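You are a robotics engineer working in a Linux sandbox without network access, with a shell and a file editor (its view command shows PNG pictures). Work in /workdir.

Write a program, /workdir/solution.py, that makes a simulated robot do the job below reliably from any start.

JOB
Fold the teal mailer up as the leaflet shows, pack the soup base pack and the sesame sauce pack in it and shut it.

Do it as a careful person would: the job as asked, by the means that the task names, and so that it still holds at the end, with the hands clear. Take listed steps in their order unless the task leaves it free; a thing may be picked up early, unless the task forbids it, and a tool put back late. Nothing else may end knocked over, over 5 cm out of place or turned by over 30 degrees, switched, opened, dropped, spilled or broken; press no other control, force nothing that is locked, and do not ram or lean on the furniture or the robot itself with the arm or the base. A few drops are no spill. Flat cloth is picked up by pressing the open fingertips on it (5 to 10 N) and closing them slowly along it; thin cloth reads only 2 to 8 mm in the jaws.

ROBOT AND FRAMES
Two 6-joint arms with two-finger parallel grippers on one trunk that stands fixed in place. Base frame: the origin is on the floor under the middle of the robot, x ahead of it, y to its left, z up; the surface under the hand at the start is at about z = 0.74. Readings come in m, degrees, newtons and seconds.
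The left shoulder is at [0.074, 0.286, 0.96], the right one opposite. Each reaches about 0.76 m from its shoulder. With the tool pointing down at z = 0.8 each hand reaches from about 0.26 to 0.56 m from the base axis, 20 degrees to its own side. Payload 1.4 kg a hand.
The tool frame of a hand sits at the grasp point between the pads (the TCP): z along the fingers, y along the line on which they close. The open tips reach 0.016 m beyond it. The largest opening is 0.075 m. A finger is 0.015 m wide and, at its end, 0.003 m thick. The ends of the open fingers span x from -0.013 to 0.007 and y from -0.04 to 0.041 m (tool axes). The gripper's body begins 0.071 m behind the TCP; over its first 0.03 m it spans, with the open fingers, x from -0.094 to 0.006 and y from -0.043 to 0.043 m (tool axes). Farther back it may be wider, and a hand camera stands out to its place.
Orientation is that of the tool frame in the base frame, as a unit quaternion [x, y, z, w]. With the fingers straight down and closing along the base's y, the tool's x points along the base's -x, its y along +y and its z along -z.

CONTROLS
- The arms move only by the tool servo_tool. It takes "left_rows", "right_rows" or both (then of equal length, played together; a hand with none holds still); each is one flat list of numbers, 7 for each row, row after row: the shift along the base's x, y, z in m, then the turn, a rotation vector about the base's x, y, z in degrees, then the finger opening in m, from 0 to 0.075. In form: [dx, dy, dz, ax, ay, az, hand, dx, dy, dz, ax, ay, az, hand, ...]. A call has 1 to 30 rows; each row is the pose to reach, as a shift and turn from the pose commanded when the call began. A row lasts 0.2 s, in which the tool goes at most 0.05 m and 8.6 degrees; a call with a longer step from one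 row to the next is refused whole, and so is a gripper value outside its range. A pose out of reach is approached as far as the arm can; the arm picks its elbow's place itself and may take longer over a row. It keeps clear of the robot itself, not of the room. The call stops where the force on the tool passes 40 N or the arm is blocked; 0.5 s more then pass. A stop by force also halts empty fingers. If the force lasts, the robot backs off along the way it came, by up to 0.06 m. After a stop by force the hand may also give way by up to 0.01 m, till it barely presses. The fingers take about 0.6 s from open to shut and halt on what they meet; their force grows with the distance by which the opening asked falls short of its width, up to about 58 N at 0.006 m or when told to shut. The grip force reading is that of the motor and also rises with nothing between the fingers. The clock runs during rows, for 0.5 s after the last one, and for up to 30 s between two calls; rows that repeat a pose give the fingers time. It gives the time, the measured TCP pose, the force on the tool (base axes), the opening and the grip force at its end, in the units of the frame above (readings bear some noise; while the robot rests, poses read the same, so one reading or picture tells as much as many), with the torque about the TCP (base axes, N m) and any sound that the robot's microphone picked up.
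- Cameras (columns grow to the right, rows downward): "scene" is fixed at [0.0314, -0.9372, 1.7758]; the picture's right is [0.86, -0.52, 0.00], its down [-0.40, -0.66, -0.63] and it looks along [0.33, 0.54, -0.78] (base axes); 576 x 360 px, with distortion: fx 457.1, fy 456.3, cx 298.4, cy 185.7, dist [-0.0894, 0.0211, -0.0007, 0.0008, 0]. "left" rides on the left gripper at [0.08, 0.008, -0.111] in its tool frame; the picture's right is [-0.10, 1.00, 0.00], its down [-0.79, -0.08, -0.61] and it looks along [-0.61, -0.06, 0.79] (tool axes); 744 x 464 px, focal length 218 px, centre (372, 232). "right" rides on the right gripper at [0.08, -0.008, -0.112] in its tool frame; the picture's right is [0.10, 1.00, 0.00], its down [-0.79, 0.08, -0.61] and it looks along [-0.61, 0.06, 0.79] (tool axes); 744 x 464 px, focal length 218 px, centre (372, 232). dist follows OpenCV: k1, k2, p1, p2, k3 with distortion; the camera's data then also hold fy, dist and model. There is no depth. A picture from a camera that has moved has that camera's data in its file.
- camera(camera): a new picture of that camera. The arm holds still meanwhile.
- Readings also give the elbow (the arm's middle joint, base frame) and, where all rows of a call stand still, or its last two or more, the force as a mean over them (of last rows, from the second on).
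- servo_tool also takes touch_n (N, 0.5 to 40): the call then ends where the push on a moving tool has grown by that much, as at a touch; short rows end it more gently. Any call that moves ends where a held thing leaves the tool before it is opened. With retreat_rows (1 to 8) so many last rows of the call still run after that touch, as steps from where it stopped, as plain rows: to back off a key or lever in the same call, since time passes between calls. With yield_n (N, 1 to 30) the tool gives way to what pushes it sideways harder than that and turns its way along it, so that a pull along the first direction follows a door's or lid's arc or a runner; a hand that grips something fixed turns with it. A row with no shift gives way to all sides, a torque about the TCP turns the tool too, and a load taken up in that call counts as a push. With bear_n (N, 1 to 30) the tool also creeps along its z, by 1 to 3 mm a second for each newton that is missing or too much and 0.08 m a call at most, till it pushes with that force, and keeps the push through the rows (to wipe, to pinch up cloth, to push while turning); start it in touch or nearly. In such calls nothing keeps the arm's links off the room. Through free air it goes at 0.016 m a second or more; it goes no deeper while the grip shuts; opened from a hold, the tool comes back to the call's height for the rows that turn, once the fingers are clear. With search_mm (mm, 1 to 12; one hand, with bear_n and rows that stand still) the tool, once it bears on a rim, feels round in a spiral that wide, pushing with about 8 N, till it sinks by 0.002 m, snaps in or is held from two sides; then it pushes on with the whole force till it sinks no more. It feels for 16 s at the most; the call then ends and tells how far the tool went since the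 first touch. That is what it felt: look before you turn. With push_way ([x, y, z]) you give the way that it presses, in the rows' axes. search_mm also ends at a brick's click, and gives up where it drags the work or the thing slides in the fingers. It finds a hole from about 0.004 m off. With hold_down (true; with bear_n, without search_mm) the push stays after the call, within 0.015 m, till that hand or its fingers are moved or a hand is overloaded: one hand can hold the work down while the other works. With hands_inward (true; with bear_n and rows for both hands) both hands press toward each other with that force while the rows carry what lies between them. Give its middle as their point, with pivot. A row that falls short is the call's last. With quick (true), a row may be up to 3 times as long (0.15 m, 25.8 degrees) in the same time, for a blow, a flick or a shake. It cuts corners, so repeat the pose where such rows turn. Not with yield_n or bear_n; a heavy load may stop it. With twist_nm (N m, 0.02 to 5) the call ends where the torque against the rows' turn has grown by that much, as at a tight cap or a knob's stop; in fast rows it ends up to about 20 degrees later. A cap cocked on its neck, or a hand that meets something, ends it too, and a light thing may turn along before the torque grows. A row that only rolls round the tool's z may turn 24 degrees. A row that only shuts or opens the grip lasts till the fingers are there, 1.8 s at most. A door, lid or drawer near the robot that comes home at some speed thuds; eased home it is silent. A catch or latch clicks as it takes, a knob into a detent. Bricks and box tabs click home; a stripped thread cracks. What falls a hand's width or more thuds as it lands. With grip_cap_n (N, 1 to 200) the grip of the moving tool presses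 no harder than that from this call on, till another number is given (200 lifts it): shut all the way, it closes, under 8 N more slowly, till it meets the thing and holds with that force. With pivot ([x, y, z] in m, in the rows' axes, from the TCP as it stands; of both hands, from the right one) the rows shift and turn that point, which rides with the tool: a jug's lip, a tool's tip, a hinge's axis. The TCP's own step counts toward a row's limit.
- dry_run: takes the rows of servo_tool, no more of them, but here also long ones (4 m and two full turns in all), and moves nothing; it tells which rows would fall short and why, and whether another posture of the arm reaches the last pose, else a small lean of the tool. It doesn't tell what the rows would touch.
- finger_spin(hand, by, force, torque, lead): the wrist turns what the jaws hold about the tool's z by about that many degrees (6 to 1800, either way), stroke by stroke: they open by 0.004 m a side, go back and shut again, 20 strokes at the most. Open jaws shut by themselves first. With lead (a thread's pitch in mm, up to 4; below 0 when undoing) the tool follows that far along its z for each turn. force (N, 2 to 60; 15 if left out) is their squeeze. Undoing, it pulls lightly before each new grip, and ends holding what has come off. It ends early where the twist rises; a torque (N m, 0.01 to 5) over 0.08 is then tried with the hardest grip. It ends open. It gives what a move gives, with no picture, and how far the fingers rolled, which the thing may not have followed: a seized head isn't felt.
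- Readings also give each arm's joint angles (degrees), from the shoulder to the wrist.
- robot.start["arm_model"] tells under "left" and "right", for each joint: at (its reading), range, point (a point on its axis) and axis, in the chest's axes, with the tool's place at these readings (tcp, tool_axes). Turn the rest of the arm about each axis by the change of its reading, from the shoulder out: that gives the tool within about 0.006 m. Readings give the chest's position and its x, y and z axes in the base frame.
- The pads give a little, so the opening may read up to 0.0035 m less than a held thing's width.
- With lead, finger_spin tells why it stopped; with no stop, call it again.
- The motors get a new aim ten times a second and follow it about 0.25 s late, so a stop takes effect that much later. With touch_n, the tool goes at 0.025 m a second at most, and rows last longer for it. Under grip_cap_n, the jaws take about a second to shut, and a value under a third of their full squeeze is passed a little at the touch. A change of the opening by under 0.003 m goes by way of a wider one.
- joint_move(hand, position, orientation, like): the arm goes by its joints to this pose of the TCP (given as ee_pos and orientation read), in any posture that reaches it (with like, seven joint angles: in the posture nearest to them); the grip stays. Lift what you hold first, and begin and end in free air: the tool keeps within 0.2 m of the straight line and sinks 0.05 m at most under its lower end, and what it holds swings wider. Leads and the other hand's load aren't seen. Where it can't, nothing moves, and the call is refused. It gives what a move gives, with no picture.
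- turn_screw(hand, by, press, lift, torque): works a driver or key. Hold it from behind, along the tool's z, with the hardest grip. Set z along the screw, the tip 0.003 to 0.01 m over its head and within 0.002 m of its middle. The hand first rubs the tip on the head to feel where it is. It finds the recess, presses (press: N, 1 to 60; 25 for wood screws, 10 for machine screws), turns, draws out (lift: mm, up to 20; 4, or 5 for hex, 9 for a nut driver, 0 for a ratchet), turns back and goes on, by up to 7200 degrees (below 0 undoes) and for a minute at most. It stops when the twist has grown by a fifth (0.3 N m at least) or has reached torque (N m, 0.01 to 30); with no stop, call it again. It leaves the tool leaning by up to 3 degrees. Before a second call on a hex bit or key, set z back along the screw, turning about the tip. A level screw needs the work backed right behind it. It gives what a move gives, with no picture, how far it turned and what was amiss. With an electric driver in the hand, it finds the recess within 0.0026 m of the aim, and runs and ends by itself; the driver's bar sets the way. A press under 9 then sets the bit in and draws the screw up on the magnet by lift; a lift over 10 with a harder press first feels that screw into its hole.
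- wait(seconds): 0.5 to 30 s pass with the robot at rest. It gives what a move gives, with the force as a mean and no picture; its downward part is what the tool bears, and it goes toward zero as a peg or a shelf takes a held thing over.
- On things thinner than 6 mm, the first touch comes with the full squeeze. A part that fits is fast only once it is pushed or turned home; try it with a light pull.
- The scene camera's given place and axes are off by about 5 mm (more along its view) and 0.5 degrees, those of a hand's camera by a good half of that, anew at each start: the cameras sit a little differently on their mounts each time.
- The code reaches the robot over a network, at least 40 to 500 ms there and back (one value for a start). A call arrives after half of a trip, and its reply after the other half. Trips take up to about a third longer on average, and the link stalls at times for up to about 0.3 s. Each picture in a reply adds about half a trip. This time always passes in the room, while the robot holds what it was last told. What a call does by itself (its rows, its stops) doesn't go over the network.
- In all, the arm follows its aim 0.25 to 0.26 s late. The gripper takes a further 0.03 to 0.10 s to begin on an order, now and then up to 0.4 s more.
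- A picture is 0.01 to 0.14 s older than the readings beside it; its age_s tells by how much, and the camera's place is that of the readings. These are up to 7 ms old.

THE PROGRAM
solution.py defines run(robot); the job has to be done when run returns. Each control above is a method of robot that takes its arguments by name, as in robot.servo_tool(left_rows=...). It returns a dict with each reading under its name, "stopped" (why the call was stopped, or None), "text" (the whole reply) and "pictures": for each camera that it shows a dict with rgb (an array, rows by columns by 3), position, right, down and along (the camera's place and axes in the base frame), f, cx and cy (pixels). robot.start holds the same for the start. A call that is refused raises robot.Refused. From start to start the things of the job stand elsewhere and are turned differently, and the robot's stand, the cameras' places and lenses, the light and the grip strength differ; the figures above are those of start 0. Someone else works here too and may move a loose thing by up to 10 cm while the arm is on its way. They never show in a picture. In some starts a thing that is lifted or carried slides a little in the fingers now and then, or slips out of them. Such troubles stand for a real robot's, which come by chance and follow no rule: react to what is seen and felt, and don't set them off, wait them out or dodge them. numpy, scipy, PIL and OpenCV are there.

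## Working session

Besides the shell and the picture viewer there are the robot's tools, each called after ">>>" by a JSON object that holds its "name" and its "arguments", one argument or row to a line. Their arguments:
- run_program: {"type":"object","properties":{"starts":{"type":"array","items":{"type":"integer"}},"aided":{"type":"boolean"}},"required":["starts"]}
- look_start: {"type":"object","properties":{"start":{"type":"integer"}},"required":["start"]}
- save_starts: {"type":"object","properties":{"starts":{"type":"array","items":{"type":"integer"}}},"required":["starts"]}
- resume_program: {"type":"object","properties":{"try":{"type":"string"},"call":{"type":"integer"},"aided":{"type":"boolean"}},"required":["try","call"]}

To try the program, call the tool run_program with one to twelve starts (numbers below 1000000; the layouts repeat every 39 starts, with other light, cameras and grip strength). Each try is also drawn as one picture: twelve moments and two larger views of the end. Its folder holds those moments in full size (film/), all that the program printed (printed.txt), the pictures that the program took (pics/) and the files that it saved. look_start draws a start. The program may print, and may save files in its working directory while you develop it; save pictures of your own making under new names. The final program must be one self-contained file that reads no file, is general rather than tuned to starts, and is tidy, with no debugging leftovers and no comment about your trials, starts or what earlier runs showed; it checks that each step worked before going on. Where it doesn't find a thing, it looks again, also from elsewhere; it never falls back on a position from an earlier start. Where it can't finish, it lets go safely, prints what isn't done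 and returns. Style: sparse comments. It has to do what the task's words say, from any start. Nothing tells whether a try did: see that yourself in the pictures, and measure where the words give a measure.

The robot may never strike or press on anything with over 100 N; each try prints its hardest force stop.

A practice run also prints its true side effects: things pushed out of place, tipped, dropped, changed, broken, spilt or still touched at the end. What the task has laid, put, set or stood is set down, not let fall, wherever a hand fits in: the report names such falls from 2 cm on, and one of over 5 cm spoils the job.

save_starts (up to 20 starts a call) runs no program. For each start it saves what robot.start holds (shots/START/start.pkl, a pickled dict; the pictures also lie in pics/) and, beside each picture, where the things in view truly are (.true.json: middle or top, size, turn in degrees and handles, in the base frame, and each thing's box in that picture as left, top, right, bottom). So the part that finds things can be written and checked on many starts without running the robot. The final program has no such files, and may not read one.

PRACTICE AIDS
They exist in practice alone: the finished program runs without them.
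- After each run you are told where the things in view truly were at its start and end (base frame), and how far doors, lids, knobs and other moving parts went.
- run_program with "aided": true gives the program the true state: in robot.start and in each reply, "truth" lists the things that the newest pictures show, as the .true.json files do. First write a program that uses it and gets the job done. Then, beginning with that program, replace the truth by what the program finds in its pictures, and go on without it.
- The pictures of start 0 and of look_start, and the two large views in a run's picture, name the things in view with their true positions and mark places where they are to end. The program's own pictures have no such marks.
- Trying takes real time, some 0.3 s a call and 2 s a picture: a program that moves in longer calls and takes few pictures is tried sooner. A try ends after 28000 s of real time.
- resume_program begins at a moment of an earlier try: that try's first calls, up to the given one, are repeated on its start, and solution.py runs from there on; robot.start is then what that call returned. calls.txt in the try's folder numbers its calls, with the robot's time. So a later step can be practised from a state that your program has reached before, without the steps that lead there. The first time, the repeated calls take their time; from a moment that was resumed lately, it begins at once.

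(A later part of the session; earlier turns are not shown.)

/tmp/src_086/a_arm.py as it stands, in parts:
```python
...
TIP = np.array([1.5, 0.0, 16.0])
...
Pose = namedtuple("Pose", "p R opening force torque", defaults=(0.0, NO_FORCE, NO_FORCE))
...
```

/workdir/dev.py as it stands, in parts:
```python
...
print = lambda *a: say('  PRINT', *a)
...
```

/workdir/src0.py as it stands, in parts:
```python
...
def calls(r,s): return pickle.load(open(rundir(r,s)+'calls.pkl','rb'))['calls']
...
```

```bash
cd /workdir && ls runs/086_start292; cat lb; echo; cat ll; echo; for s in 292 331; do echo == $s; cut -c1-260 runs/086_start$s/log* | head -60; done
```

```text
calls.pkl
calls.txt
film
film.png
log.pkl
log.txt
pics
printed.txt
solution.py
#!/usr/bin/env python3
"""brief logs: lb RUN [starts]"""
import sys,glob,re
r=sys.argv[1]; ds=[f'runs/{int(r):03d}_start{s}' for s in sys.argv[2:]] or sorted(glob.glob(f'runs/{int(r):03d}_*'),key=lambda d:int(d.split('start')[1]))
for d in ds:
    out=[]
    for l in open(d+'/log.txt').read().split('\n'):
        if not l.strip() or 'gauge' in l or 'back_off' in l: continue
        if m:=re.match(r'\s+look(\d+) (\d+) (\S+) (?:err\((\S+)\))?(.*) q ([\d. ]*)(tilt\d+)?',l):
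            e=max(abs(float(x)) for x in m[4].split(',')) if m[4] else 0; q=[float(x) for x in m[6].split()]
            if e>3 or len(q)!=1 or min(q)<0.62 or (m[7] and int(m[7][4:])>3): out.append(f'[L{m[1]} {m[3]} e{m[4]} {m[5].strip()} q{m[6].strip()} {m[7] or ""}]')
            else:
                new=dict(re.findall(r'(\S+)=(\S+)',m[5])); ch=' '.join(f'{k}={v}' for k,v in new.items() if abs(int(v.split('(')[0])-int(old.get(k,'0').split('(')[0]))>12)
                old=new
                if ch: out.append('{'+ch+'}')
        elif m:=re.match(r'(\d+) t\d+ (\w+) ?(\S*)',l):
            if m[2]=='calibrate': old={}
            if m[2]=='put_down': continue
            out.append('.' if m[2]=='shove' else f"{m[1]}:{m[2].split('_')[-1] if m[2] not in ('crease_front','pack_in') else m[2][:6]}{m[3] if m[3] in ('1','-1') else ''}")
        elif 'misfit' in l:
            if float(l.split()[-1])>3: out.append('mis'+l.split()[-1])
        elif 'heard: click' in l and len(l)<32: out.append('*')
        else: out.append('<'+re.sub(r'PRINT Trying to [^:]*: | hand out of reach, approached as far as the arm can|the ','',l.strip())[:100]+'>')
        old=locals().get('old',{})
    print(d[9:],' '.join(out))

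#!/bin/bash
# ll [RUN] [START...]
cd /workdir; r=$(ls runs | tail -1 | cut -c1-3); [ $# -gt 0 ] && { [ $1 != - ] && r=$1; shift; }
if [ $# -gt 0 ]; then ds=$(for s in "$@"; do echo runs/${r}_start$s; done); else ds=$(ls -d runs/${r}_*); fi
for d in $ds; do echo "== $d"; cat $d/log.txt; done

== 292
���}�(�log�]�(]�(�left�}�(�position��numpy._core.multiarray��_reconstruct����numpy��ndarray���K��Cb���R�(KK��h
�dtype����f8�����R�(K�<�NNNJ����J����Kt�b�C���9#J�?Ԛ����?C�i�q��?�t�b�right�h	hK��h��R�(KK��h�C��+e�?�U�����?���H���t�b�down�h	hK��h��R�(KK��h�C&S���?n4��@����G�z��?�t�b�along�h	hK��h��R�(KK��h�C<�R�!��?�6�[ ����z6�꿔t�b�

IHDR��|�� IDATx�a�n۲ԈȜ�}-��qK@�@���d�,d�wO՚����_�����v�8�??��������Ď(��Ke_�φ"�.q�d��l�`T?�����5wgI}����˰<Q�U��`��&���)�f��(D(��Yݸ�A2F����H
<ӟ�%d����z�S����<�y��?`�ڰ3�i~>O H~��WW<�u��SܢT᩿��	U��E��Y4����3a��u��`��� �f!��*�g���1Y�����+U�w&���b�1�z�pa�z�Z���R|�۪�j�ﾛ+0���J��c����{N�SyԠϦ�#	�LvYA s41�L����:	W��W/!��9O�_Ah����T�ϓ�܁�{�B��&UT?��� V���;�b��w��'�R��
�����;�r�f��gv7�g���]L�b4��J�M{�N]��������XDn��$*9`U�f����9�+��y��o U��yjg&!������{X��^H�<�8�]@��.��쮞����t�����?��ޝN؟3��{�?G����R��lw)�A-M4w��.�ARdHo������R���데4p~=??��������@RU��iR��_�|�I��-Q�Yw�w��`-��׿O�w}('}z�~���zf�`-ѱw%=�s��?�
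�ZL��z>s�@%�u���L�Q�6~Nu�w��f�Sd1v�i�������3Q�$`/�����V�C/(�^E��z�S��0X�Lv��NU1���&<��Jb���,���A��0�]H�<u�/��fc�2��'Yw���Q�Č� 9-o���(�T����oW�������?��s�]0���V~�������wv��;����w\�ZB$�Xb��Lf���tk�j�A�@$��[4�����
��e�@����該���j�;$��;��"(���#TA�S���z���鞻���z���\�>O1����8�g]����D���'E�y3��j�T��-2a�]l��=J}�Ό����
(�@ p��X��Ivew=�NP]��Y�E��ܕ�+ȩ������H����Jw��gv�tisY��Yw7����Z�<���AʞM�ʚ���������n��3���4{�R}����TE�������"�P؟Q*)�=�5�w"�J��E��pZ|��|��������v1�E�S�D��ΘU�C��w6�&�9c����(q���&�
�oH�!蘶N��~<"��h���d�2\�DTw���4�,��v5E-��P-!ٻ!$U�E��d��[�S��{��� �����+$�d2P��NQ��h(��熬.��{�K�����f&Y�y
,��0��];}��CA{=����=?�6y>�¼CR*��t'zg��%��Org_�d;�.&u�(��m��T��$�zl�*{���%BX�wv�?�!���C��%��?_�{�'�Ia�D}� ��
�&�s/P,�s��R��yN�3�zX!�)��_g�b�ڽE��r+��>����g7��~�9��bs�R���"I�bf-��gT`�6Q��Y �$tJM�``�s���z�l�BA��ШbH&�!T����ʽ7a�]�nf�`���ϟ�?��B�<�h̻�(g޹�����?��W �6���v?�fg���U�u
�HA�JX�:(Ќ)���H"	G"�T�چ�D�,Bk��̏������m#����A����90f��V��2L/��T��S�&w�s:��,��R��n��;�� �,!dw�84�>1�u`1M��"���M�Ujv0��+(����H&��*ML���	0b� �u�tf�N���?>����������z����U
���H�Z,�[u"%z�����J� ND_Qͪ�x�;�IA�s�>U��Y��`����do�����8�#`��;�P$���Jl�k;SP�#���*+O���܉��A��Z��S�gC�T��3��>���l�4[��+�`fo��P��� �ݡ*X�rv` �~�ެ�d�9�]'Y�N�KXL�U�;�wX]"%�����{s�Ar�u�R�u?_��nK�CB�w�"mQB�"Lv�-���s���.�0v�b�k
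BɾUEix[m��-J�{���!Z�dwU"�%V���� ��꺎7�P�]S���0"�]{wfg�J]��w�~>��9���������s	^C����^�P,��N��w~�"X%w�Ղ����z@cu>ƃ�B3f}�b�{��y������w�K�����"����N�����NW�!����]��������Z\�������,����U���j��O�y��w߽������O��߭��ٕ�B��R%;<�l8�-!��
��w�Zƻr@�B$�i��ߟ�@IwoL1�s�������@t���_HU��AgJ�_�����;�aMJBIF�)�3���9(�{�!����c�w�ґ@��%JtR����绻%=�����l�@����sxl�	T�&@�}��,T7g3+!!�^Ri����D"@b�1 �D@B"�}�RW�`T�Ի2;�y�����q����������fwo���ЙuDݟ�?]��N�9
�2�u��6��I����d�H��T��Nň#�����S�6Ax-���+�s���O}��s'q��D��x��S���v$�EBL�XF�%��qB�p������T�T����󏪳������������}�>�s�9D�J�SaJ�U���F"�1T���� ��;��ު�&���S�1LђYcn�"A��6(�T�8D�yl'y����
�w���J\��E0$�ܟ+	�U��w#
d���5@���%/�T	�7��"lˍ�}��&a���8AP��e�s��7E���W���;�*J��c�6K,ja$����)R�]gg�3�y�Nuu�l�>�.
YVUh��akwTcfA�<�Z]O�.Bю�bV���*�Eg\E����Y�⥺T*�y����D�]�E�I��$�:�_`�n@g@�j��w	 a=�n�C�"k�A�@�A�]F��כ���BV$$�EH��w1{�:Ni�:�	�?{A0��1#^��SP2��w���T�Sb�#3���(
cw�J*�L֑�;�(��J8;	{��( �u�:�Q靗������U��A�Yk&ۅ�N�s�u�ؙ�����:���du�3�D1��&D�i�����=�S�Jld�0w�;�9�Er�w�x����R�ҩr��3��yB�X/(""~M�3�)A3W�!���%�(j��vWGN�.�t�u"�@2�RIo���Ξ���׋S� �����켾&B����U��!����v����ۧ̦����
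6��(x�K-U�:���a���
m6lє�dv�$FP}vR�p��+	��K侷�Öm8�:�̝@IU:jQ�o��EB�:/D�zPPUk��ǉ�u�����-վ���s�T�8	��jA�ɀ@��蓮u�K*c�S���$�B�ӵ6(&�|�C�zd6�f�ڻ���_�������ھs?}�lF�P� ���v��"��e���yv�d�;[��Q�P�!d`׀%9��Oy3��)�]���ܫ&A����I���$)@�#p��a,�Sq��%�Γ�3Ƃ�wIJ	
�3Wz���"%�D��&���ĂB�{9�H��[���&�^Hh'Q�ȹ�XR���s>A��i��w=���U�������U5IEYߌ�B;&�
vc�����'޽U%d(��o�^�IZr�%V!�N�����?��n�Tk��f�Iv7���*hf"9Q`W��Ͽ���؟ϙ��})��tv�;��������F�ݡ(����\�pB�HB�Z�J	�7UdKhP��d�kS��c�*`�@ޱ7�P�~���Q��Z��<��=KƓb�C��ﺞ���&�����l1אHD1���������F��u�%�fU���b��w��/
���H5�+݇ �I�)q�]MTv)��y>Qm��{'��R�3��q�$���|�-��dI���?�����x/��w�G͹6�V���	�n�jI���R7	�cߟ�Up�]��c/v�n}���7&�TwC�z��Nbcs��PU(�A�MhA��*j=Ȃ�㔊d,��v�P�%��Jv��↠Qd��C2�K-����!1�E���ܩ>]\AIꜙ��b����j��yc��dH�S����k�lV���l�F����%�|�
D*����j�A0�|>q��*�0d����{g�}�TuH%�{Q}��Y/`R��I�ę	H��"Y��ULTuu���}K��j�TIސ�f���C��g� �ʋ�a�P�F��*�XB$�fB࢏6̮�,VBfG�g����{�}����_��̔��̝w	�ܙ�N5D���q�2{�B$�:��A?����v������(	�Y�ԄE	RE��ϵ�B)P%Ĭ��
lh��@$q ��wU��lT��خ��K���g�Y"]eK�������Q��|D�(�T����~#�|����/������K��E~�Oɵ�飀�P`HQ"@�))�}�C�:"�؆��QUO�w���
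�ɥXj���������x���; %�J�}���������<���ݥ��A�.Hܻ$S�Iw�_���3t��-P��@���&R��1�*�(��rlc�Jeg3�*uܩS��O���}�%��+�+�~>'����x�ɒ,*:	���NƦ�����*�aUe�����*�z~�C҈����&]5�|>U�d�`� 	s��;4T���x����{���|}�S�ݥH
 ���XL�����ɂ�n�9��V!��wxp��I̢��������8�dvS%5b�s�����*�b�M"�$CST13���)9�^�0��B�فR�;K�7��j &P�F���qK���^*���*)I��G���H3�ZEi��v���T:@r�f Vb0 HU��G]I��j��O��ߡ��D�Fܙg���`�
3�����T06%A�u����cB��ܭV?m�iD���``��3��U"$�jD�T�;�YI���ա�فHg�]B�2�_�&���� �*��yh^O��7D����;����H!>�T������z�������8u$�c�]뉝\B�!���(ϊ�Ƞ��T���Č� Y�]8�a\���Y@��Gq���s�zw$}ڀ�n���R���- 	�B0��v;�:��}��y���ޠT�B<����&l���"E��q�.�h�
���U�~~~�D�	L%zڱ��Mi�2��ju����1HUKڻ�Q		�v�(\/����!प��?7��4K����1���YY��Uz�{�8�7L�p�jĞ�:��:����Iت����X�N��,d��̼7���?7"�e�:�ȉ�p�**�	8���BL"�K~�a��[�lC���]���s^ߝa��G��y��,��vWI�ڎ��,�ު��J��wd����:;c�JTuU���]%�{�yN�c�a�y>�]
��Xu�H|�U)����X ���7{���|��w�wy�@��TWav�b�;݅d�Q���o�y�p�"��}�_��=%�V�ԡ� O�G�|~CL	��u$�"�����Ou�2���j��)=��lD觋����\l
�VHPdI"v���ӟ�UH����U�@"��"��y�f�TQ����v7�fԣ3���`)z��v��]>��yN`ڙ}w)uU�D%HnVU�dfl�H&A��{/�-��n�t��t�EA����������Cuf��:pJ��g�y����!� �� K"�Q-�fޟ��m	�*�L6)hplH2�YH�x�������{_xCv�$�%���X���.�UG��{�
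bK���]g��D��I@`X 5���%��̀T���tW��;�[�dU��v�ldCy�*�������_���=E���u�x�ftH�P�"@��}�a jm$�u���zwb<��T�1;���`�v���df���RU��������T��ɬm�U}����;#��+t�c)[k IDAT�����!������);2^�K�}ת:�u�CM$��!W�B�����Q@!kk3�y�$$���D¬�$�%ҧ@턋 ���
%Ty�^!�6���V��R�T�f�5~)8U�U�\	-�;��d���m���9g�B8u$po���ޒ6rR��'�}_�*ŉo�(AL�0��<��>{��@���5��=��EW.IT�*��Z3�5���YH�M��꺻��%ހ
�8��S=1l��}g�j&�svc�����ۏ�s�3�}�sg�-��}����_���߾�O�J���$@"�����b��D"'�~w�s���@L���N0kI��";U�x������-zl��рa�:���$*)	Y*;w�9��(����;(�DdDl@���9OlVz�p6��f�駎XW)���~��'z�?�������|�ς������������Ow�x�T�(M���7��&[ջ���"bf�_�۾?[<�`��4��bZu�
Bu���f��v�Ь{ouA���%�q���SČIž��ZT��o���qPbQ$gp��$��D��$ǻ�N$�*B	�e���Vy�}ߪ" b�b��B�*��}���$(	U(d�DC�vo�T�q��Ʀ$�d횑D"a�+�kJ!�IH�$-B��8�zw��"2a����>�{Wd�N�:�3�z�5��2�V�T�16�
7 �����|�����E2N�A�����k�}���;/BV����Q���!qR;��9���	����U�6	T�;��@O�"�9�s��w֮08���;&�%�Ě{)N"1A޹{ϩ*%C�� �k7�D�����&�a�I��A!`�'k�aU̙�/p�s��{�	b���m�p�2���_�3��;V�9��٠J{	HI�M��%�@5��W�7��@t�cS�� �{m��Ϗ��FL��d�F�;"	Ơ�Y
�@�DP�f��B\oIug�N.J��lgBTW��;{��'<O�^#[���V�����N�9}B����y�k8kJᲨ�	��ߟ�n���H��;�e�P� ���$��N26	
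?���_wF*!��N�x}xf��K���AI?������{N�n(5��2�&�Ry���A�^�K	w����i�����/%B*���dY��qN�$l��"�����]�|�R#\����{�ݿ��Ӱ(�w���v�8$U�ê�N1�\���y�
�0�S�7�V�;��c0�f��~�a��Ԏ�U������lէ�NLƷ([tP|�qr�,����	C�m�H��٩�3+BGwCI�Y	�
!��OW���|��9uB_�%${����������/����������#�	��i�J��\2YG�a�bݽ�na�L�������s��y
�T-����l��ǳ^�s���*�Dpx�D���z�R�8sPoב�y~;��:��}��y~#����(�EH��� @z�t?ϙ��RukmBU�l�}-j�F$%��إho�vw��[��@�*c�x�6�H���~�����-���ΝlU���*6���z�}o�nA����CE��VW=g�d'$���Jqf툠���+��u��D]��/����k��Q�;��Sg��E'����q��tNtT6��p=��	PTQ�k�R�
d�Y$��Q�P�yM���Ug0�@0uM@	����?4Idm���@6v���`I|(	�f�����?uf�zKB�E;�t�;/!�!�<���
��O�Y��uͬZv���jcE��*� E�$n6�(�3K�	�*���1�@��첵m#aN?�����/v��sT	!Tl�E8XfUŔ�-'����㙬#uQ�Nݙb7t�����_Z�"!����?�uBvv`�
%U��oU�8w��s�ߟ����wI�Jߟ7�u�@����U��DoUAr��蒈cX������!�|>]]���Y�HP���j�Ù+)��9�x�"Uy�H�?���$��{�A�y~̮3$�\T
`epf%�#����Y�$lw���������2;����x��j*60Q)�,��J��{_��Z�$J
Y�z�{t�BB�$���z�G <�l��RU!vܤ�_/�*ƖX�	�1�:�z�>�ǳ@�U����C(�Ibp�:j� �C�^����	O���σӧ��9����Od�;��� �x��X���o?�������7��{���������=?>�$8-���j2J�M 	�3��� Q�HvVA���?���圎�����[����\V[T��zv���$m�;Q��EJ�?����e{��Zo��ӊ����Lu�:յ a�J��Y�"�.(�t�L
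P���,1�$v�σıH6L�&Wv ���.�C�ر,�3� 
�yw�S�̽�}�f�B¢{�J�`�I�u�=RQ��=)J�k�?�����;����|��9M0���ٌ��^;6"�<����ϟ�?���1���=aqg�T�ΥS�KxV]"m" �;�*�������B�0��:�J�J���u*����]���B`�DT<s�c뀈A�;UE91! )Qؽ����f�Q���M�Z@	�>���{_�US���a�pǱ���������������l�Ԝ�z�8!�{���̈@f
�Z��.KTսww��>�X½����������K:}������� �j��ó^ÉQbH	6�*A�x�0��zy@MPM��^�IIUϝ��ޙ�TU��X$BgA�ALM'������}��ݽ;;�v���a����Q�<�{'dLc7.A��^��L	,�a�}z{�F�y"�w���t������06p�)y�,���p֋�BS�W&��)��8��J"�~�!�s;�R�Bw:����<����ߞ��݈�|
�u�N���˧�����aK��wL�qՉMrw�M	�/P�Q������ܟ����1�+B��|o��G���N6�!�@d�^U܌�w#Ag	Q�p�^C9}��x�Y�E;�:]`�B���"X<��L�D^��u9TU�����yN���er�!)�;���DN�;�"�
�@A2W�E29]�dS��Ҕ��a��"M�A"��d���$���0Y�|���Ζ��w��Kb��Os'���9g��	����������z��Q��EJ�E�]�[E�xW��m=$b�w>���/;�������%i�9�/,��,���gg�~�_����|bW��5��w^ҧ?d��T���p �[z�ē5D�M=����]R%�xvJ%�{W,2*y�$DIA�Y��5$%K!�H��j���zyװ(
�f��� h⎩�O���S]}���;L���v>�����U�Z~�K��N�����B	�d�����"��	�~OWw�9{U���w����*�v3/@��9Eƴ�`jA���3��"��`����2"��x��M
 d�@A����R�{�*�zg�Pj���S=�.�Ķ��.�>�Εh/��{��7!5�>����q����٪B��~	�tO����Y&K���Eu0�k������������ NU���ՒwKBɌ��T�=A�Yww H��Xj��k)�ʹ��!����$H�Uk;���s��XE2��V�@�;�w@��K'$�Π��E\ ��n���%�bUe�w.pv�������?�����S��T���:�1H�Z�;��
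�JET("���^2:=��	@��������v ��Q�v.�>�|�E�K����p��4Dv�u�QU�a��J廳oס���Ebl:�{o1� 
���w)���b9w�b�AB*�S"K�;^� i��J�C+��]��؁M�,
w�N��C��`g���#)"��v�;6p�xwv�l��,6� �b��S�}}�[��e ���Eu�Z%N�Ū]�[]�L�� �ǃ�Gu��/�9"Ƌ����RUD�_$D�6�$���]�|>*���h{gN�*ݝ,!��T��ӟw�j)|w��):"����w��s�[,�����������Rρ�)5�ƲZg^#�9��xgUu�L�I��P��X���w�*{GRՙ]"	�B�}���@?�ٱ!�3�X
�l�Q������y�9{�K��,������ӿ���R��l�f�H6��"b�zce�/��ĸߟ������/��6����>�������|�U�C����:�IT,i�}��7~����s�M���B�l����?������SZ���/?�CI���xr�)�������?6&eo����Y��lf�e�ϏF��08�D`���]T��y���Y�>�E�<�c�X��*��$�S�2��C)�6��q���w���Pz�/P]�_
== 331
���}�(�log�]�(]�(�left�}�(�position��numpy._core.multiarray��_reconstruct����numpy��ndarray���K��Cb���R�(KK��h
�dtype����f8�����R�(K�<�NNNJ����J����Kt�b�CF%u��?~��k	��?��9#J{�?�t�b�right�h	hK��h��R�(KK��h�C��MbX�?ףp=
��?����Mb���t�b�down�h	hK��h��R�(KK��h�C��"��~�?7�A`�в�������?�t�b�along�h	hK��h��R�(KK��h�Ca2U0*��?�R�!�u��F��_�꿔t�b�f�G@k333333�cx�G@w@�cy�G@m�age_s�G?�����+�rgb�h	hK��h��R�(KJS���h�u1�����R�(K�|�NNNJ����J����Kt�

IHDR��|�� IDATx$��e�V��/s�}�A��b�h��.��^3�S�c������L��&�R>��A_!��Mv�x[��J.���e� F��d�Q����\��cyw�^k|T�G������%����ݴ��<��ݠ�cIe[,[ w�Ƃ��s<����"\i�"��T��y?��3��^���9'��W�,F�y�P�A�ٛ9�v,]J��/�{���W4�����p�̐JSꣶiԲ�KM�ｂ9�MSk<
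�إR]�n���-JE����ۻ�<���/A����PRd�Ґ�S����{K��_��~~$Z,!m����#�l�n�l�s�HABF���wǶhH�P+��6el	�}o��|�@S��$�l�+7i=ޭe%�Ȕ��4|y�w-�4�E��2g�6��P�$6;6d��!EjI@%,ɒl�+���]K<:s�}�ʆ
CG���MvC��4��0�����'M���$c���s>���`w5?a��JS4�b+�mRۨ#��E�6~&K7%��yXf�l{H�ce�mX"���D)a�H���n�9GRw[ͱ��^��ٴ��FT��]�I�,B־+8s��H�����V�f���v���I,*)�li#�R�3'V��ـ5� �	�?��<cM��#��(�9O�������v�,<����9IK�-�{�J-k�_��ʮ���	�L�&X���<��U*i�^ �M[
s��ڤ���4��s�[��±�o�����3s�ۀU�]3��\�&�ZZ�c�소ƣ�e��6���&��\5m�_�yα������s�c���y�_ϯ�c���s>�5	���f%��ɀJK�f���9I(����9j����f�{���&9���K��"������RATrS$J��uA��6EM�����Q(m����s?����6�lH6����ǒm�}����*M@t�hlYmv��Ic����F��
��Z��V�;kq���Hm�NQ�f�%U���Ƣ�B���&�J�ԯ]TUiD��?� iP�ۋ��Qޤ��3#����c�3TP��k��ez[����,�"!Ƨ�|U�6����͕����?��i����(2�F�nZ����+��>�I�H%ɦcU��9i$��ݐK�?K��V�ݶ3G��/�4s*��hG.�zj(��[83����ٻTmӞs
{sƸM�HNbq���y�n7��-A��H��W��Zz��<���2硥,�A�TC*C�`S�W�}h6d[���v�
(im}�+���H��'�H�5n��n��3B���DA�UҪ��;s�,	ݽ�ʦ�M��dƆ����3V� *"H�"
$*��f��"Y��ی-Yv��X��M��A�U���n�"�fm����d53R%J[T�&�{?��f���x�޶�ef���@e#7����9��M�93�vsF_�6�X�Z����f�WAM�T_c��d#G�6� l��Mc�6�|�H���P	���3��RK��B���sv���s�h��Ù�t��T�{g���͢Ҍ��ch�6Ȟ��͆�j�q7�J߻�.Kv����3־��{wUh~�\* _{�N�P���J��VEVSYX���Ig,[kw�v�<�F-"
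�c!���i�V	6E�7��3wH%�]UB�lm鲀J10�M�Jl#���I�z���d�RmArs�R\,m�]*����M[�yN���le�
l�$�i�\���c[V7�{o��r[��3�0J��Ad�YI3���cB͜�$�D�^��T��s�X#�/	_�?g�&m֞��ު�ܻ���F�{�mj����g��i���yfrˢ-Ph�qC�H�6��O���[����q�W�֒��{},�T�6��=3�s�n��& ���~m��'M.�̙�R�+�bY�zf��RZ���f�$5�y��-O۴Y�j!�]h�vi�JMQ��ٻi�2ZY�d��9iJ(��vq<I6�����5��*�
JU$�Pa���Isfw��3�t�$=>�Y˅�Α�l-!g�RH���B*v�Ҥ �����v4Ǣ.)�7c��;_�G�c���Ě�P�W�����Ȓ-��MlQ͙�$%��j��I[(M��	<���sT�}�x$;E�EhѤ���Dv��8R�ޤ�n7�j�~~~v������6�{���޽6�Re�=�4YK��칹֑�{�"�ʖhSa<����w���n���$�J�ݝ�l���|T6_�-AI���"{��A���F�xD�hl�}�mX��c�z�ϯ
���Hn���-tk�ƶ�V���^y<��nv%��$��.BB�T�{W�=Ͷx����M�'��P�$J���$�H��d$��-�k�mJ�2��K�����nA�i�v4 ���Pl9]��[ɲda\ۅR�JSy��|�[��w��4F��cW��������tƲr�i��R�Dg��+���D���f��TT�����l�!��M�,SZٻ���W���s�so):ww,�6��s��Ι�<Nb�,�x���<iL��*�U�)��nYI,e[!��X3����
�����ٽ��[����ݍĖ[{w�0\I-I���6B��(�,�B)�nk�4�ʒ�$W�e����{��R����9s|v7��d����ðM�*�Gi]��#KE�>6�"WT2�Xb{�Ub�F6�CQB0t����Ŷ������Б\ދ�P����f�c�4���a%YBP�h���UIܾI��f,r㱤�)}�rߤ���e7�n�bƏ'���{��5�Ţ�6j+����}SD{w)��,i�?w%ݟ���ͦ�f��}ߑKC)���9�r7�fH�"A
ah�i�ؼUIKƶ\Z���-�js�$i�3&�&-RQ�!�%ٞ$��e�oЌ]-�?;�(c�mF�W�x�A˶蜹{)٨` ���Q�Y��k��Vb�P��n�@Xj�3ݻ]� �&�3������@�y��n�f*%�	����h��V!�����;Ҷ���F�*[�v*������mm+,U�~�W��e�HM-͜J��KT,ݶԅ&K5�l<#����I���g�6{F	U͎Gr��ǧ�v眤_��K�vfl�ҿ䢁B�i{�����JDR!
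GtW��#S�^Qf��Z�Fd����[�$���Ŗ��퍰4�]�-�
j�L��2��Rһk�ts�ڎGh�$Y��ƞV4M2>�I=J7[�ds�
�ŚR��g�3c�6��<IK��l�4�8�h�&Hj���c�g�-�H��V�:J.����hl���y�޽flK��G�h7P��%�s��.�d���d�ii��	Dy�����>%��l�܅�G��B�k��#{��yߋ�H�9�����6�P�hvRP)��1%ۙ���w��ȴRAHNJ[�����y��?���w����f<����ʢ�JV��*�6�I6��At7��<�A��]LK�F�]n���PPv�#!wogLZ$*y��P�v-�z�
6F��w-�=�%h��9���|�#��̙9��9�Kg��g|l��ie��{�(gdMr�v�ڴ$�qvK����G#J6��2�f��@4�<ꦹ���m�����/��-�[�c��ݕ)����Wbi�MQ-K�M"�"%��6�(� Ԯ�R�jEФ���hhW�m���f�W��%k{�M��5#���԰T�U��i�I*K���*E"����ը	���W󱡥 $%[ە�v-���&w��BTm�	��ֆ��s\��!��6d�R0����6���`J
�B��,U�I ͡HUe)Y�B6_�R(��6�Bi��z,1s�}A��wW��v���%D�֤Ad;GEMf,�h����_��y���̯�������B}�3����i#	�a�V�%%M�	m��B�g,��ĲG�R��nc���,A[[��*Ar5Ri-ґ��JJ�{e[�*M�-�w�[�3������-���T�c�L�t��f<i����V�Dn@������Aݮ�9C�][��P�r�Rj�shޟ�tΔ���E���d��$�׌fd�|Q$Kl
��s
�-�R�a��0g�.m����D*Ќ�d�]��Tb�����*�m��,�*$Z��YD+!!�*�н���0�3|5�X5�p���B�d��6mAf\���ֈbIVvRY&]��q�$ ���?��Q�^yZ��U��g�n�Ȗ-Ȯ$B��4$��r���,����#JSQ����$�id�
P��F�m@*���k� U;�RR��v��4���@?����-�iӜ3�3I�lgw﵏�{�'�&��W�̴�(�ng�G���+�z�ӀhC��ʦ�Č�Z!@�좦���ml�d��lQ!��Z`R,7���ٴ�#P1��$s���h67����{��q�J��}/��( 	HS}aHk�V�}��s��fC�%�����&�9����HO���h����g�m[(�6����S�l��E�H[��,��W`O4��[�Xm6i�UV�e���"Z
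	ҤU��rF��+*˞�R���e����۪TF5_�L�Q�m[���/���v�\�*`�.�A�,�Zc�����s��Nx�5D�ݕ5�`YM��%|���Hʮ%�Ц����$�X���iS@�Ԇ��y>�=5��0�����z>�9��||���F���|d��T���5��>����iI;G�lh�d��m5BVkuwg�������֣�7՘��"��3V�v
IG~f�7���s6�[
ز�I����$�A�fe=3M�ƞdg�\�T�� ���-��%(_����u��9gw��Ţ��Mi�
[��JP�E��FE2�H�	�2Q��ݴ�:��$��G�^"���[ZJ�Imn��6�Rr�5��F��Ml�E����h�s���1V���݆`Z�P����iA�JoC6�<�ҽi�H�	`$q|P�Jȳw�;���sΦ�֦Q���3HB�M��F���-�h�M��:�|N����DIS˻��䴆�&3.P���Y"�>GPU4��x<�����K���Ϲ�mi#�6������A-���3����m�j[���)��$EX�BC�<Yo�
���j>�g7���!P*!d}�-�<$�wW��Ա�)����x��ұ���E���o�?YId�׶<a[������*��,��h"����K�5�����yN[(4�sN6MϜ�����^YI(��ڇ��ݵ�y~e[!
n,�.��m��6�EAX�Ն�|L��{������A��������l�@���ky>�ބ6i*�B��B����<�ٻ�s����h�M�;۰����{WU�{��޻�:e��ΌQ��ڨ�T�1��WVZc�m��g�E ��-�dY��$0��`����9Sػ��c�*9)�㉚~i����TК���V�5��9�x|� kP^%�=��}>�>��~=�`��s�$Z��Q������JmK�ݢR���RCT6ї�ݱ$�{e��k�H��/���
24�����	�� ��^�s���.�v���sҥx@Miz�JcHA=3M�5��x��@C���P)����3��Rv��ƞfw[0:sVl�]�9G6�h� �X_T�T��I"ɞ��l���,a�%�Ӑ�-�����Ɍv��1�F�-p�9wS���J��6- [j��.��-��՗]Ҭ爴�6i���ږ,�l��I{���ǒJﻴ>Cj�b��L���Um~k��Е\���Ļ٬����7��sӱH�J�X��}Ω�ȂR��#ݽ�/h�f���oˢ�=�}%S�
�H�KMwwf$%�4�tS���R�"f����9Ϙi��"[-�;�h�H4�f�6�ͯ�_���4TEy�����f���Ɨl�@[a��ؒf��_�7U�v3g�fs�I#�J��2��ݻ�
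?�}~��&����!���}��+d\�ͻ����ƇM$�
Kj"�F����w�q�I,�*�E�Ėm����"%�h�4�j��1B3%�^�fF4-c5l��m����)(T��%�,���������x�H��c=�׿��6u�Լ��?�ޟ�Jy�y��g�����ֱj������loֲ�3�Hjڼ7眪M��T[���R�i��$�Ͷ���g�����3n6�9G��k�F�{�m�F�&�@jƀ�>�4)ٕNr<�j�|A�#qf�IVr�&|�ݷiYc5@���Uf��Z�{WV5���6�(�R,�"�I���n�
��n"��^��$Hc����1������\�B#M��Bm%I0�$+<ϴUK�TP*{�g��ݕh�(lj�@��/�ޜ3m��J�p��A�m����3���g���#�c� jv�U+��#���Tkn.`\�A����w�`�� l7ݽ�3�nK�,��� �GFj6�e����D�f��/Z,@�����9N��OӴ����@$�|�J�Bٍ@_v��%�$�-�tD-#{��ĶX��FT򻑰}Γ���m�B�%Ҩas�D[�/���sF	*i4bh��
�IwIl��Q�	A�F��K7 �P��{�I��mSҭ,K��$A�*��F��.4�mI�hFR���������R[*���_�g=Nk	U%���g$�49���4�U%���w_Z��B��i"��i�{C�����:ލF_��t�i�m+ě�n�����ٯ޻wo7�{����A���E��r�@�w�3[
��}�[�1i�f��E*$���J*�Xnb{�Eml�|�m�QI�(l�[���f$�{�=��$���3�����̜��_���K͜��h����k���?�������G=�G���9:��3�FMft�
�KPݽό�m%���Ͷw��T�6AF䦩)����H���i�B;0�G�{�A�M;�M�*�4��R�ݱA�{όL�����n%���|ɔ����j�D��v�ZS��R���6�,)�
͸m�����J�9�0����T����V�=�]��4_�*R%�؇h�g��?���x������k9٦�K�w�V��3�G�}o,�����+����0�����<)-m��ECҨB�`(�ޗp�T@�9M�+�_¸mPѦc(�����{7Iwgt�|�t}�xdڻ
�J�eJ`	��&�3s7X��3�������R��[ݵ�^��z�����mD$�j�ȥU����)�Ai[Y��
it�bA�D�*�����s�����R��Ƶb,P[�F���2�H��w�>N�$@�M�MK�H�iHA@a�cA����N���n���T�=�즥�S��t���o4VҴ��ڢ�H{,6���Զ�l5��n�=�,a<ɵ*$f"iә�Y�J�&le\�䎎Z�ȴT%#I?�`ݬ��R�D�ؖ6��*�[�,��M=��.��=H�#�+���J�diwi<���e���.9g,5%Ŗ=�ݻY���f&_��6����xZچ$�u��R�����s�m
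E��$�"T�}��v�Q��;>BRӦI�k�93RJ��]�)Qvg�Y4�������lJ�(�$����֖�s�7jd	��J�l�M�F����73��w�Rl�B���հ�B�y�.]ْ�n7��E)>����R]jC��T�]G�Umh�����"���4�����kY��n��-�~��E"�R�BU{$��PڔJ}���2�dQ!�v�&g���s��,��njlI%�f7IW�3cKlv7�����k*��Z*RI��,��T4�
�L���3�܀kMZ�Ǵ�1KUF�$�FͦB�����n���*�_���%��`\*� �v=@�#�6H�j��)�E���]�m%�����h�&70>Iڌ}<H�YP�J:3ivy>�fiInb13��Жlj����FEj$7�XǃT)�T���ݤ�-��Ц`�U��%ilif)ji�D�S< [ �Z�lZ:��,KVB��w=��i�,���#T��9�\��Mz�XS��_��ݛ}��mso�{A��7M��3���-�_�eA����XXX
�F�_d��c��ػ9c�4v7=�4�R4��ʛ�Xbf�K%!Y3�M�ZN*���_?��3������2�g[��Ȫ�I���"R������ޛ2����?����m�s4֌�9�>� ţ#d�
�ی+K(}蔔��f�q�AC��%�
U��6Fc@�{Ŗ=��yF�&PR�{�"����b��[��s�Ei�TT�*�,RR�BwS��o��ZY�����JڽmlGe�TV�-����<�J�3H	��,��W����wm!u��3@�R-��9țJ��E�6_iJ�4��e�IʶJ���,HZ*����j��I���B���AH.�&��VG�ZTI�E�^\�,b�J�3�iH�l�-4E�n��/���j9�YB��м�B���Rd����2,��4r������"[��ۙYH{���U
����I$ْtZv<��}�����ƨ��eZYI��B���ؖ��.���o�� �D�l4_��͵�X!�6[۲F^���Հ&�4�R�mY��;�����L����M7����w�{m���6� �n��ʲ�խ�yNK[@#5�����2��]�4�n@.���w_�i�2Jjd��:Dhf��~Kמ�ӊ$�<�ү�Rl�i�����V��m�W�-����{�ܯ���ݽ��w��ɽ�
I�dӤ���h�e��_gﲕ(��EF']�$�B3��i}$����W�J�[[�,A)��A��PY*ime[���Ȟ����������n�	���_�����˿�����̌-�3���N����TEJzF3���-縹,�i�|�����o�ڵ4�s��<R�����&�P�E��m�,�҄k7��g
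ɒ�J�|ٴ�VJ:��^�"��92��	��ޕ8����ꎟ�L�m$��"�bD�����oE�hij�ݴ�0Rm���XI}N����f�jmA7���E:s$Qg����Ѵ�,Kd�mQ4�-�囨�JnZBe?�ڕ�&-��&M���UAN�B��4�`�dw�6�y~�n33�&�֚�����-93�wc��5�{��]�/a���J�d�iul�*TI�i�f<��ݶ�쒦i����I)��J KUG���t4r�Z�U�n��mY��%$��Xz
-jR�{���gK	��4M+��&5ֿ�w��<� ٵe?��ܽ-�9��E�,P��l� ��-`Q
�MXְ��bI|O6H�e�4*���w��L�󜔻Q�f�HMf��M��LKڑU�����M��I�`�n���ff�Kb�F6��$��wI���;����f%y,{[޽Ǐ@�6 ���e�\�Ėq%��T��mV���t7Y1i�9ǲ)۹�5s�Y�`T6�,��Z(�83�P�K��gKi7)�X�(�b0ir+�y�(�6Qd?�d!�U�b����3���R��j��dg��M�ERF���3Ȃ&�I��6����9@�*�ZJ���9n�t�
�ޕ�,��e�}��@*j3#P$���v��Ԇ��S����g������DS\��H�6 AIWYB�V�jB�g$?ϜOәy���둧ٟ?�����ǟ{w��B�ſ���7�����ׯcKc	B-Y�m}�"$�#�R\<N�T_����������33��G�<2֙A�XR��i�=^
j��Bc;�ݴ�ΙT�{��i�Όi����=I��������ؖM*�(���ހf�9���
�[y�G��@J��`�Y�sc���yPG�ܤtD#��4R�r�,{n���֖�V���$H֠�}=���q��f�䋤4al�M��i�������-l
[��s�m����h�\)�HjE�V[�mEӥ�#�2T�}o��@n"��Ij7�xδ���˙���6�7t5��V4MQA�*�E�9.��l�iLKih��&��JnT�c�iTMvf�io��\X��f�iu��B?��1*����xTT���MI���Z$mr�#�J�{m�4��l$Kj�T͐n��tKAIh�aS	��{&w�ڔ"[��C�&�eEz}���'�	�D��j�����$�-�2"㞽����1�BS���$���$B����#�
R
ɖ�6��D:紹w�;g$�A:��{��HL�M�Jn���#�ݽ��=��!y|������ݛ�3�|sm�g7б[h�4���T�,���c[�ݕ�{��ӂd5�fd�
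6)U�Qk��夛{l�nl�j�G�Rˡ$i$�}�[��ړ�cK�
```

```bash
cd /workdir && for s in 292 331; do echo == $s; cut -c1-200 runs/086_start$s/log.txt | grep -v gauge | head -45; done
```

```text
== 292
11 t11 calibrate  
  misfit 16 0.9 1.4
  look0 79 (483,-328,-110) err(0.0,0.0,0.0)  q 0.84 
90 t122 pick soup  (right,0,8) {'soup': (402, -41, 8, 55, 0), 'sesa': (688, 5, 8, -2, 0)} (411-53j,53)
100 t136 put_down soup  (390-640j,-46) (right,0,8)  
107 t149 rake sesam {'soup': (409, -624, 8, -44, 0), 'sesa': (688, 5, 8, -2, 0)} (694+6j,180)
  !! 110 ['stopped in row 16 (left hand): the force on the tool passed its limit at 40 N (the readings are from after the stop); the commanded pose is now the measured one']
  PRINT Trying to set the packs aside: stopped in row 16 (left hand): the force on the tool passed its limit at 40 N (the readings are from after the stop); the commanded pose is now the measured one
110 t160 back_off  
125 t178 rake sesam {'soup': (409, -624, 8, -44, 0), 'sesa': (688, 5, 8, -2, 0)} (694+5j,178)
  !! 128 ['stopped in row 18 (left hand): the force on the tool passed its limit at 40 N (the readings are from after the stop); the commanded pose is now the measured one']
  PRINT Trying to set the packs aside: stopped in row 18 (left hand): the force on the tool passed its limit at 40 N (the readings are from after the stop); the commanded pose is now the measured one
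128 t188 back_off  
143 t207 rake sesam {'soup': (409, -624, 8, -44, 0), 'sesa': (688, 5, 8, -2, 0)} (694+6j,180)
  !! 146 ['stopped in row 13 (left hand): the force on the tool passed its limit at 40 N (the readings are from after the stop); the commanded pose is now the measured one']
  PRINT Trying to set the packs aside: stopped in row 13 (left hand): the force on the tool passed its limit at 40 N (the readings are from after the stop); the commanded pose is now the measured one
146 t216 back_off  
161 t235 rake sesam {'soup': (409, -624, 8, -44, 0), 'sesa': (688, 5, 8, -2, 0)} (694+6j,180)
  !! 164 ['stopped in row 16 (left hand): the force on the tool passed its limit at 40 N (the readings are from after the stop); the commanded pose is now the measured one']
  PRINT Trying to set the packs aside: stopped in row 16 (left hand): the force on the tool passed its limit at 40 N (the readings are from after the stop); the commanded pose is now the measured one
164 t245 back_off  
179 t263 rake sesam {'soup': (409, -624, 8, -44, 0), 'sesa': (688, 5, 8, -2, 0)} (694+5j,178)
QUIT
== 331
11 t14 calibrate  
  misfit 16 0.9 1.4
  look0 83 (484,-329,-111) err(0.0,0.0,0.0)  q 0.82 
94 t155 pick soup  (right,0,8) {'soup': (402, -41, 8, 55, 0), 'sesa': (688, 5, 8, -2, 0)} (409-55j,53)
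104 t172 put_down soup  (390-640j,-46) (right,0,8)  
111 t187 rake sesam {'soup': (410, -624, 8, -43, 0), 'sesa': (688, 5, 8, -2, 0)} (701-22j,176)
  !! 114 ['stopped in row 19 (left hand): the force on the tool passed its limit at 40 N (the readings are from after the stop); the commanded pose is now the measured one']
  PRINT Trying to set the packs aside: stopped in row 19 (left hand): the force on the tool passed its limit at 40 N (the readings are from after the stop); the commanded pose is now the measured one
114 t199 back_off  
129 t221 rake sesam {'soup': (410, -624, 8, -43, 0), 'sesa': (685, -23, 8, -7, 0)} (693-41j,167)
  !! 132 ['stopped in row 19 (left hand): the force on the tool passed its limit at 40 N (the readings are from after the stop); the commanded pose is now the measured one']
  PRINT Trying to set the packs aside: stopped in row 19 (left hand): the force on the tool passed its limit at 40 N (the readings are from after the stop); the commanded pose is now the measured one
132 t234 back_off  
147 t256 pick sesam (right,180,42) {'soup': (410, -624, 8, -43, 0), 'sesa': (687, -49, 8, 0, 0)} (696-78j,180)
157 t274 put_down sesam (475-610j,-37) (right,0,42)  
164 t289 pick sesam (right,180,20) {'soup': (410, -624, 8, -43, 0), 'sesa': (497, -594, 8, -34, 0)} (477-611j,143)
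189 t328 rake soup  {'soup': (409, -624, 8, -43, 0), 'sesa': (451, -581, 8, -42, 0)} (389-640j,135)
  !! 192 ['stopped in row 19 (right hand): the force on the tool passed its limit at 40 N (the readings are from after the stop); the commanded pose is now the measured one']
FAILED 192 set the packs aside stopped in row 19 (right hand): the force on the tool passed its limit at 40 N (the readings are from after the stop); the commanded pose is now the measured one
```

```bash
cd /workdir && cat > t2.py <<'E'
from src0 import *
r,s,a,b=map(int,sys.argv[1:5])
f=lambda v:','.join(f'{x:.0f}' for x in v)
for c in calls(r,s):
    if a<=c['n']<=b:
        out=[]
        for h in c['hands']:
            G,P=Pose(*c['goal'][h]),Pose(*c['pose'][h]); tip=lambda P:(P.p+P.R@TIP)
            out.append(f"{h[0]} tip({f(tip(P))}) goal({f(tip(G))}) z({','.join(f'{x:.2f}' for x in P.R[:,2])}) x({','.join(f'{x:.2f}' for x in P.R[:,0])}) F({f(c['reply'][h+'_wrist_force'])}) q({f(c['reply'][h+'_joint angles'])})")
        print(c['n'],c['at'][0][:12],*out,c['truth'][1])
E
python3 t2.py 86 292 106 112; python3 t2.py 86 331 110 115;  python3 t2.py 86 331 128 133; python3 t2.py 86 331 188 193; grep -n "^110\b" runs/086_start292/calls.txt | cut -c1-400
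```

```text
108 enter:942 l tip(668,74,79) goal(668,73,78) z(0.72,-0.27,-0.63) x(-0.35,-0.94,0.00) F(-2,1,-0) q(14,56,0,78,0,89,89) r tip(290,-390,189) goal(290,-390,190) z(-0.00,0.00,-1.00) x(-0.65,-0.76,-0.00) F(-1,0,0) q(-10,-2,0,114,66,90,-62) {'soup': (409, -624, 8, -44, 0), 'sesa': (688, 5, 8, -2, 0)}
109 rake:1692 l tip(715,57,38) goal(712,56,32) z(0.73,-0.27,-0.63) x(-0.35,-0.94,-0.00) F(-9,3,2) q(14,73,0,54,7,89,89) {'soup': (409, -624, 8, -44, 0), 'sesa': (688, 5, 8, -2, 0)}
110 rake:1693 l tip(705,40,3) goal(705,40,3) z(0.71,-0.26,-0.65) x(-0.36,-0.93,-0.02) F(4,-1,-1) q(16,78,0,52,6,91,89) {'soup': (409, -624, 8, -44, 0), 'sesa': (688, 5, 8, -2, 0)}
111 back_off:175 l tip(712,38,12) goal(705,40,3) z(0.74,-0.27,-0.62) x(-0.36,-0.93,-0.02) F(1,-1,1) q(16,77,0,52,4,91,89) {'soup': (409, -624, 8, -44, 0), 'sesa': (688, 5, 8, -2, 0)}
112 back_off:175 l tip(649,61,35) goal(655,58,49) z(0.70,-0.26,-0.67) x(-0.36,-0.93,-0.02) F(4,-1,-2) q(16,59,0,81,-3,91,89) {'soup': (409, -624, 8, -44, 0), 'sesa': (688, 5, 8, -2, 0)}
112 enter:942 l tip(680,46,78) goal(679,45,78) z(0.72,-0.29,-0.63) x(-0.37,-0.93,0.00) F(-7,2,1) q(16,61,0,69,5,89,89) r tip(289,-389,188) goal(290,-390,190) z(-0.00,0.00,-1.00) x(-0.65,-0.76,-0.00) F(3,-1,2) q(-10,-2,0,114,66,90,-62) {'soup': (410, -624, 8, -43, 0), 'sesa': (688, 5, 8, -2, 0)}
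113 rake:1692 l tip(720,31,21) goal(723,27,32) z(0.70,-0.29,-0.65) x(-0.37,-0.93,0.00) F(12,-3,-4) q(16,82,0,38,15,89,89) {'soup': (410, -624, 8, -43, 0), 'sesa': (688, 5, 8, -2, 0)}
114 rake:1693 l tip(699,-18,-5) goal(699,-18,-5) z(0.69,-0.31,-0.65) x(-0.43,-0.90,-0.02) F(5,-2,-3) q(21,87,0,34,15,91,89) {'soup': (410, -624, 8, -43, 0), 'sesa': (685, -22, 8, -6, 0)}
115 back_off:175 l tip(709,-22,13) goal(699,-18,-5) z(0.72,-0.33,-0.61) x(-0.42,-0.91,-0.01) F(6,-2,0) q(21,86,0,34,13,91,90) {'soup': (410, -624, 8, -43, 0), 'sesa': (685, -23, 8, -7, 0)}
130 enter:942 l tip(677,26,77) goal(679,23,78) z(0.71,-0.31,-0.64) x(-0.41,-0.91,-0.00) F(-2,1,1) q(18,62,0,66,6,89,88) r tip(292,-390,190) goal(290,-390,190) z(0.01,0.00,-1.00) x(-0.64,-0.77,-0.01) F(-1,0,-0) q(-9,-2,0,114,65,90,-62) {'soup': (410, -624, 8, -43, 0), 'sesa': (685, -23, 8, -7, 0)}
131 rake:1692 l tip(720,7,24) goal(722,4,32) z(0.70,-0.31,-0.64) x(-0.41,-0.91,-0.00) F(-2,1,1) q(18,88,0,25,22,89,88) {'soup': (410, -624, 8, -43, 0), 'sesa': (685, -23, 8, -7, 0)}
132 rake:1693 l tip(687,-46,11) goal(687,-46,11) z(0.68,-0.37,-0.63) x(-0.49,-0.87,-0.01) F(7,-3,-4) q(23,84,0,37,13,89,88) {'soup': (410, -624, 8, -43, 0), 'sesa': (687, -48, 8, 0, 0)}
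133 back_off:175 l tip(688,-46,13) goal(687,-46,11) z(0.68,-0.37,-0.63) x(-0.49,-0.87,-0.01) F(3,-0,0) q(23,84,0,36,14,89,88) {'soup': (410, -624, 8, -43, 0), 'sesa': (687, -49, 8, 0, 0)}
190 enter:942 r tip(359,-572,101) goal(357,-573,100) z(0.01,-0.01,-1.00) x(-0.66,-0.75,-0.00) F(-5,4,-1) q(-34,32,0,90,54,91,-85) l tip(288,390,191) goal(290,390,190) z(0.00,0.00,-1.00) x(-0.64,0.77,-0.00) F(-1,-1,-0) q(-13,0,0,113,73,93,-61) {'soup': (409, -624, 8, -43, 0), 'sesa': (451, -581, 8, -42, 0)}
191 rake:1692 r tip(359,-573,35) goal(358,-574,32) z(0.01,-0.01,-1.00) x(-0.66,-0.75,-0.00) F(-2,2,1) q(-34,38,0,97,41,91,-85) {'soup': (409, -624, 8, -43, 0), 'sesa': (451, -581, 8, -42, 0)}
192 rake:1693 r tip(403,-664,1) goal(403,-664,1) z(0.19,-0.19,-0.96) x(-0.74,-0.67,-0.02) F(0,0,1) q(-39,50,0,88,24,92,-84) {'soup': (452, -695, 8, -46, 0), 'sesa': (466, -590, 8, -33, 0)}
110:110 159.5 s servo_tool
```

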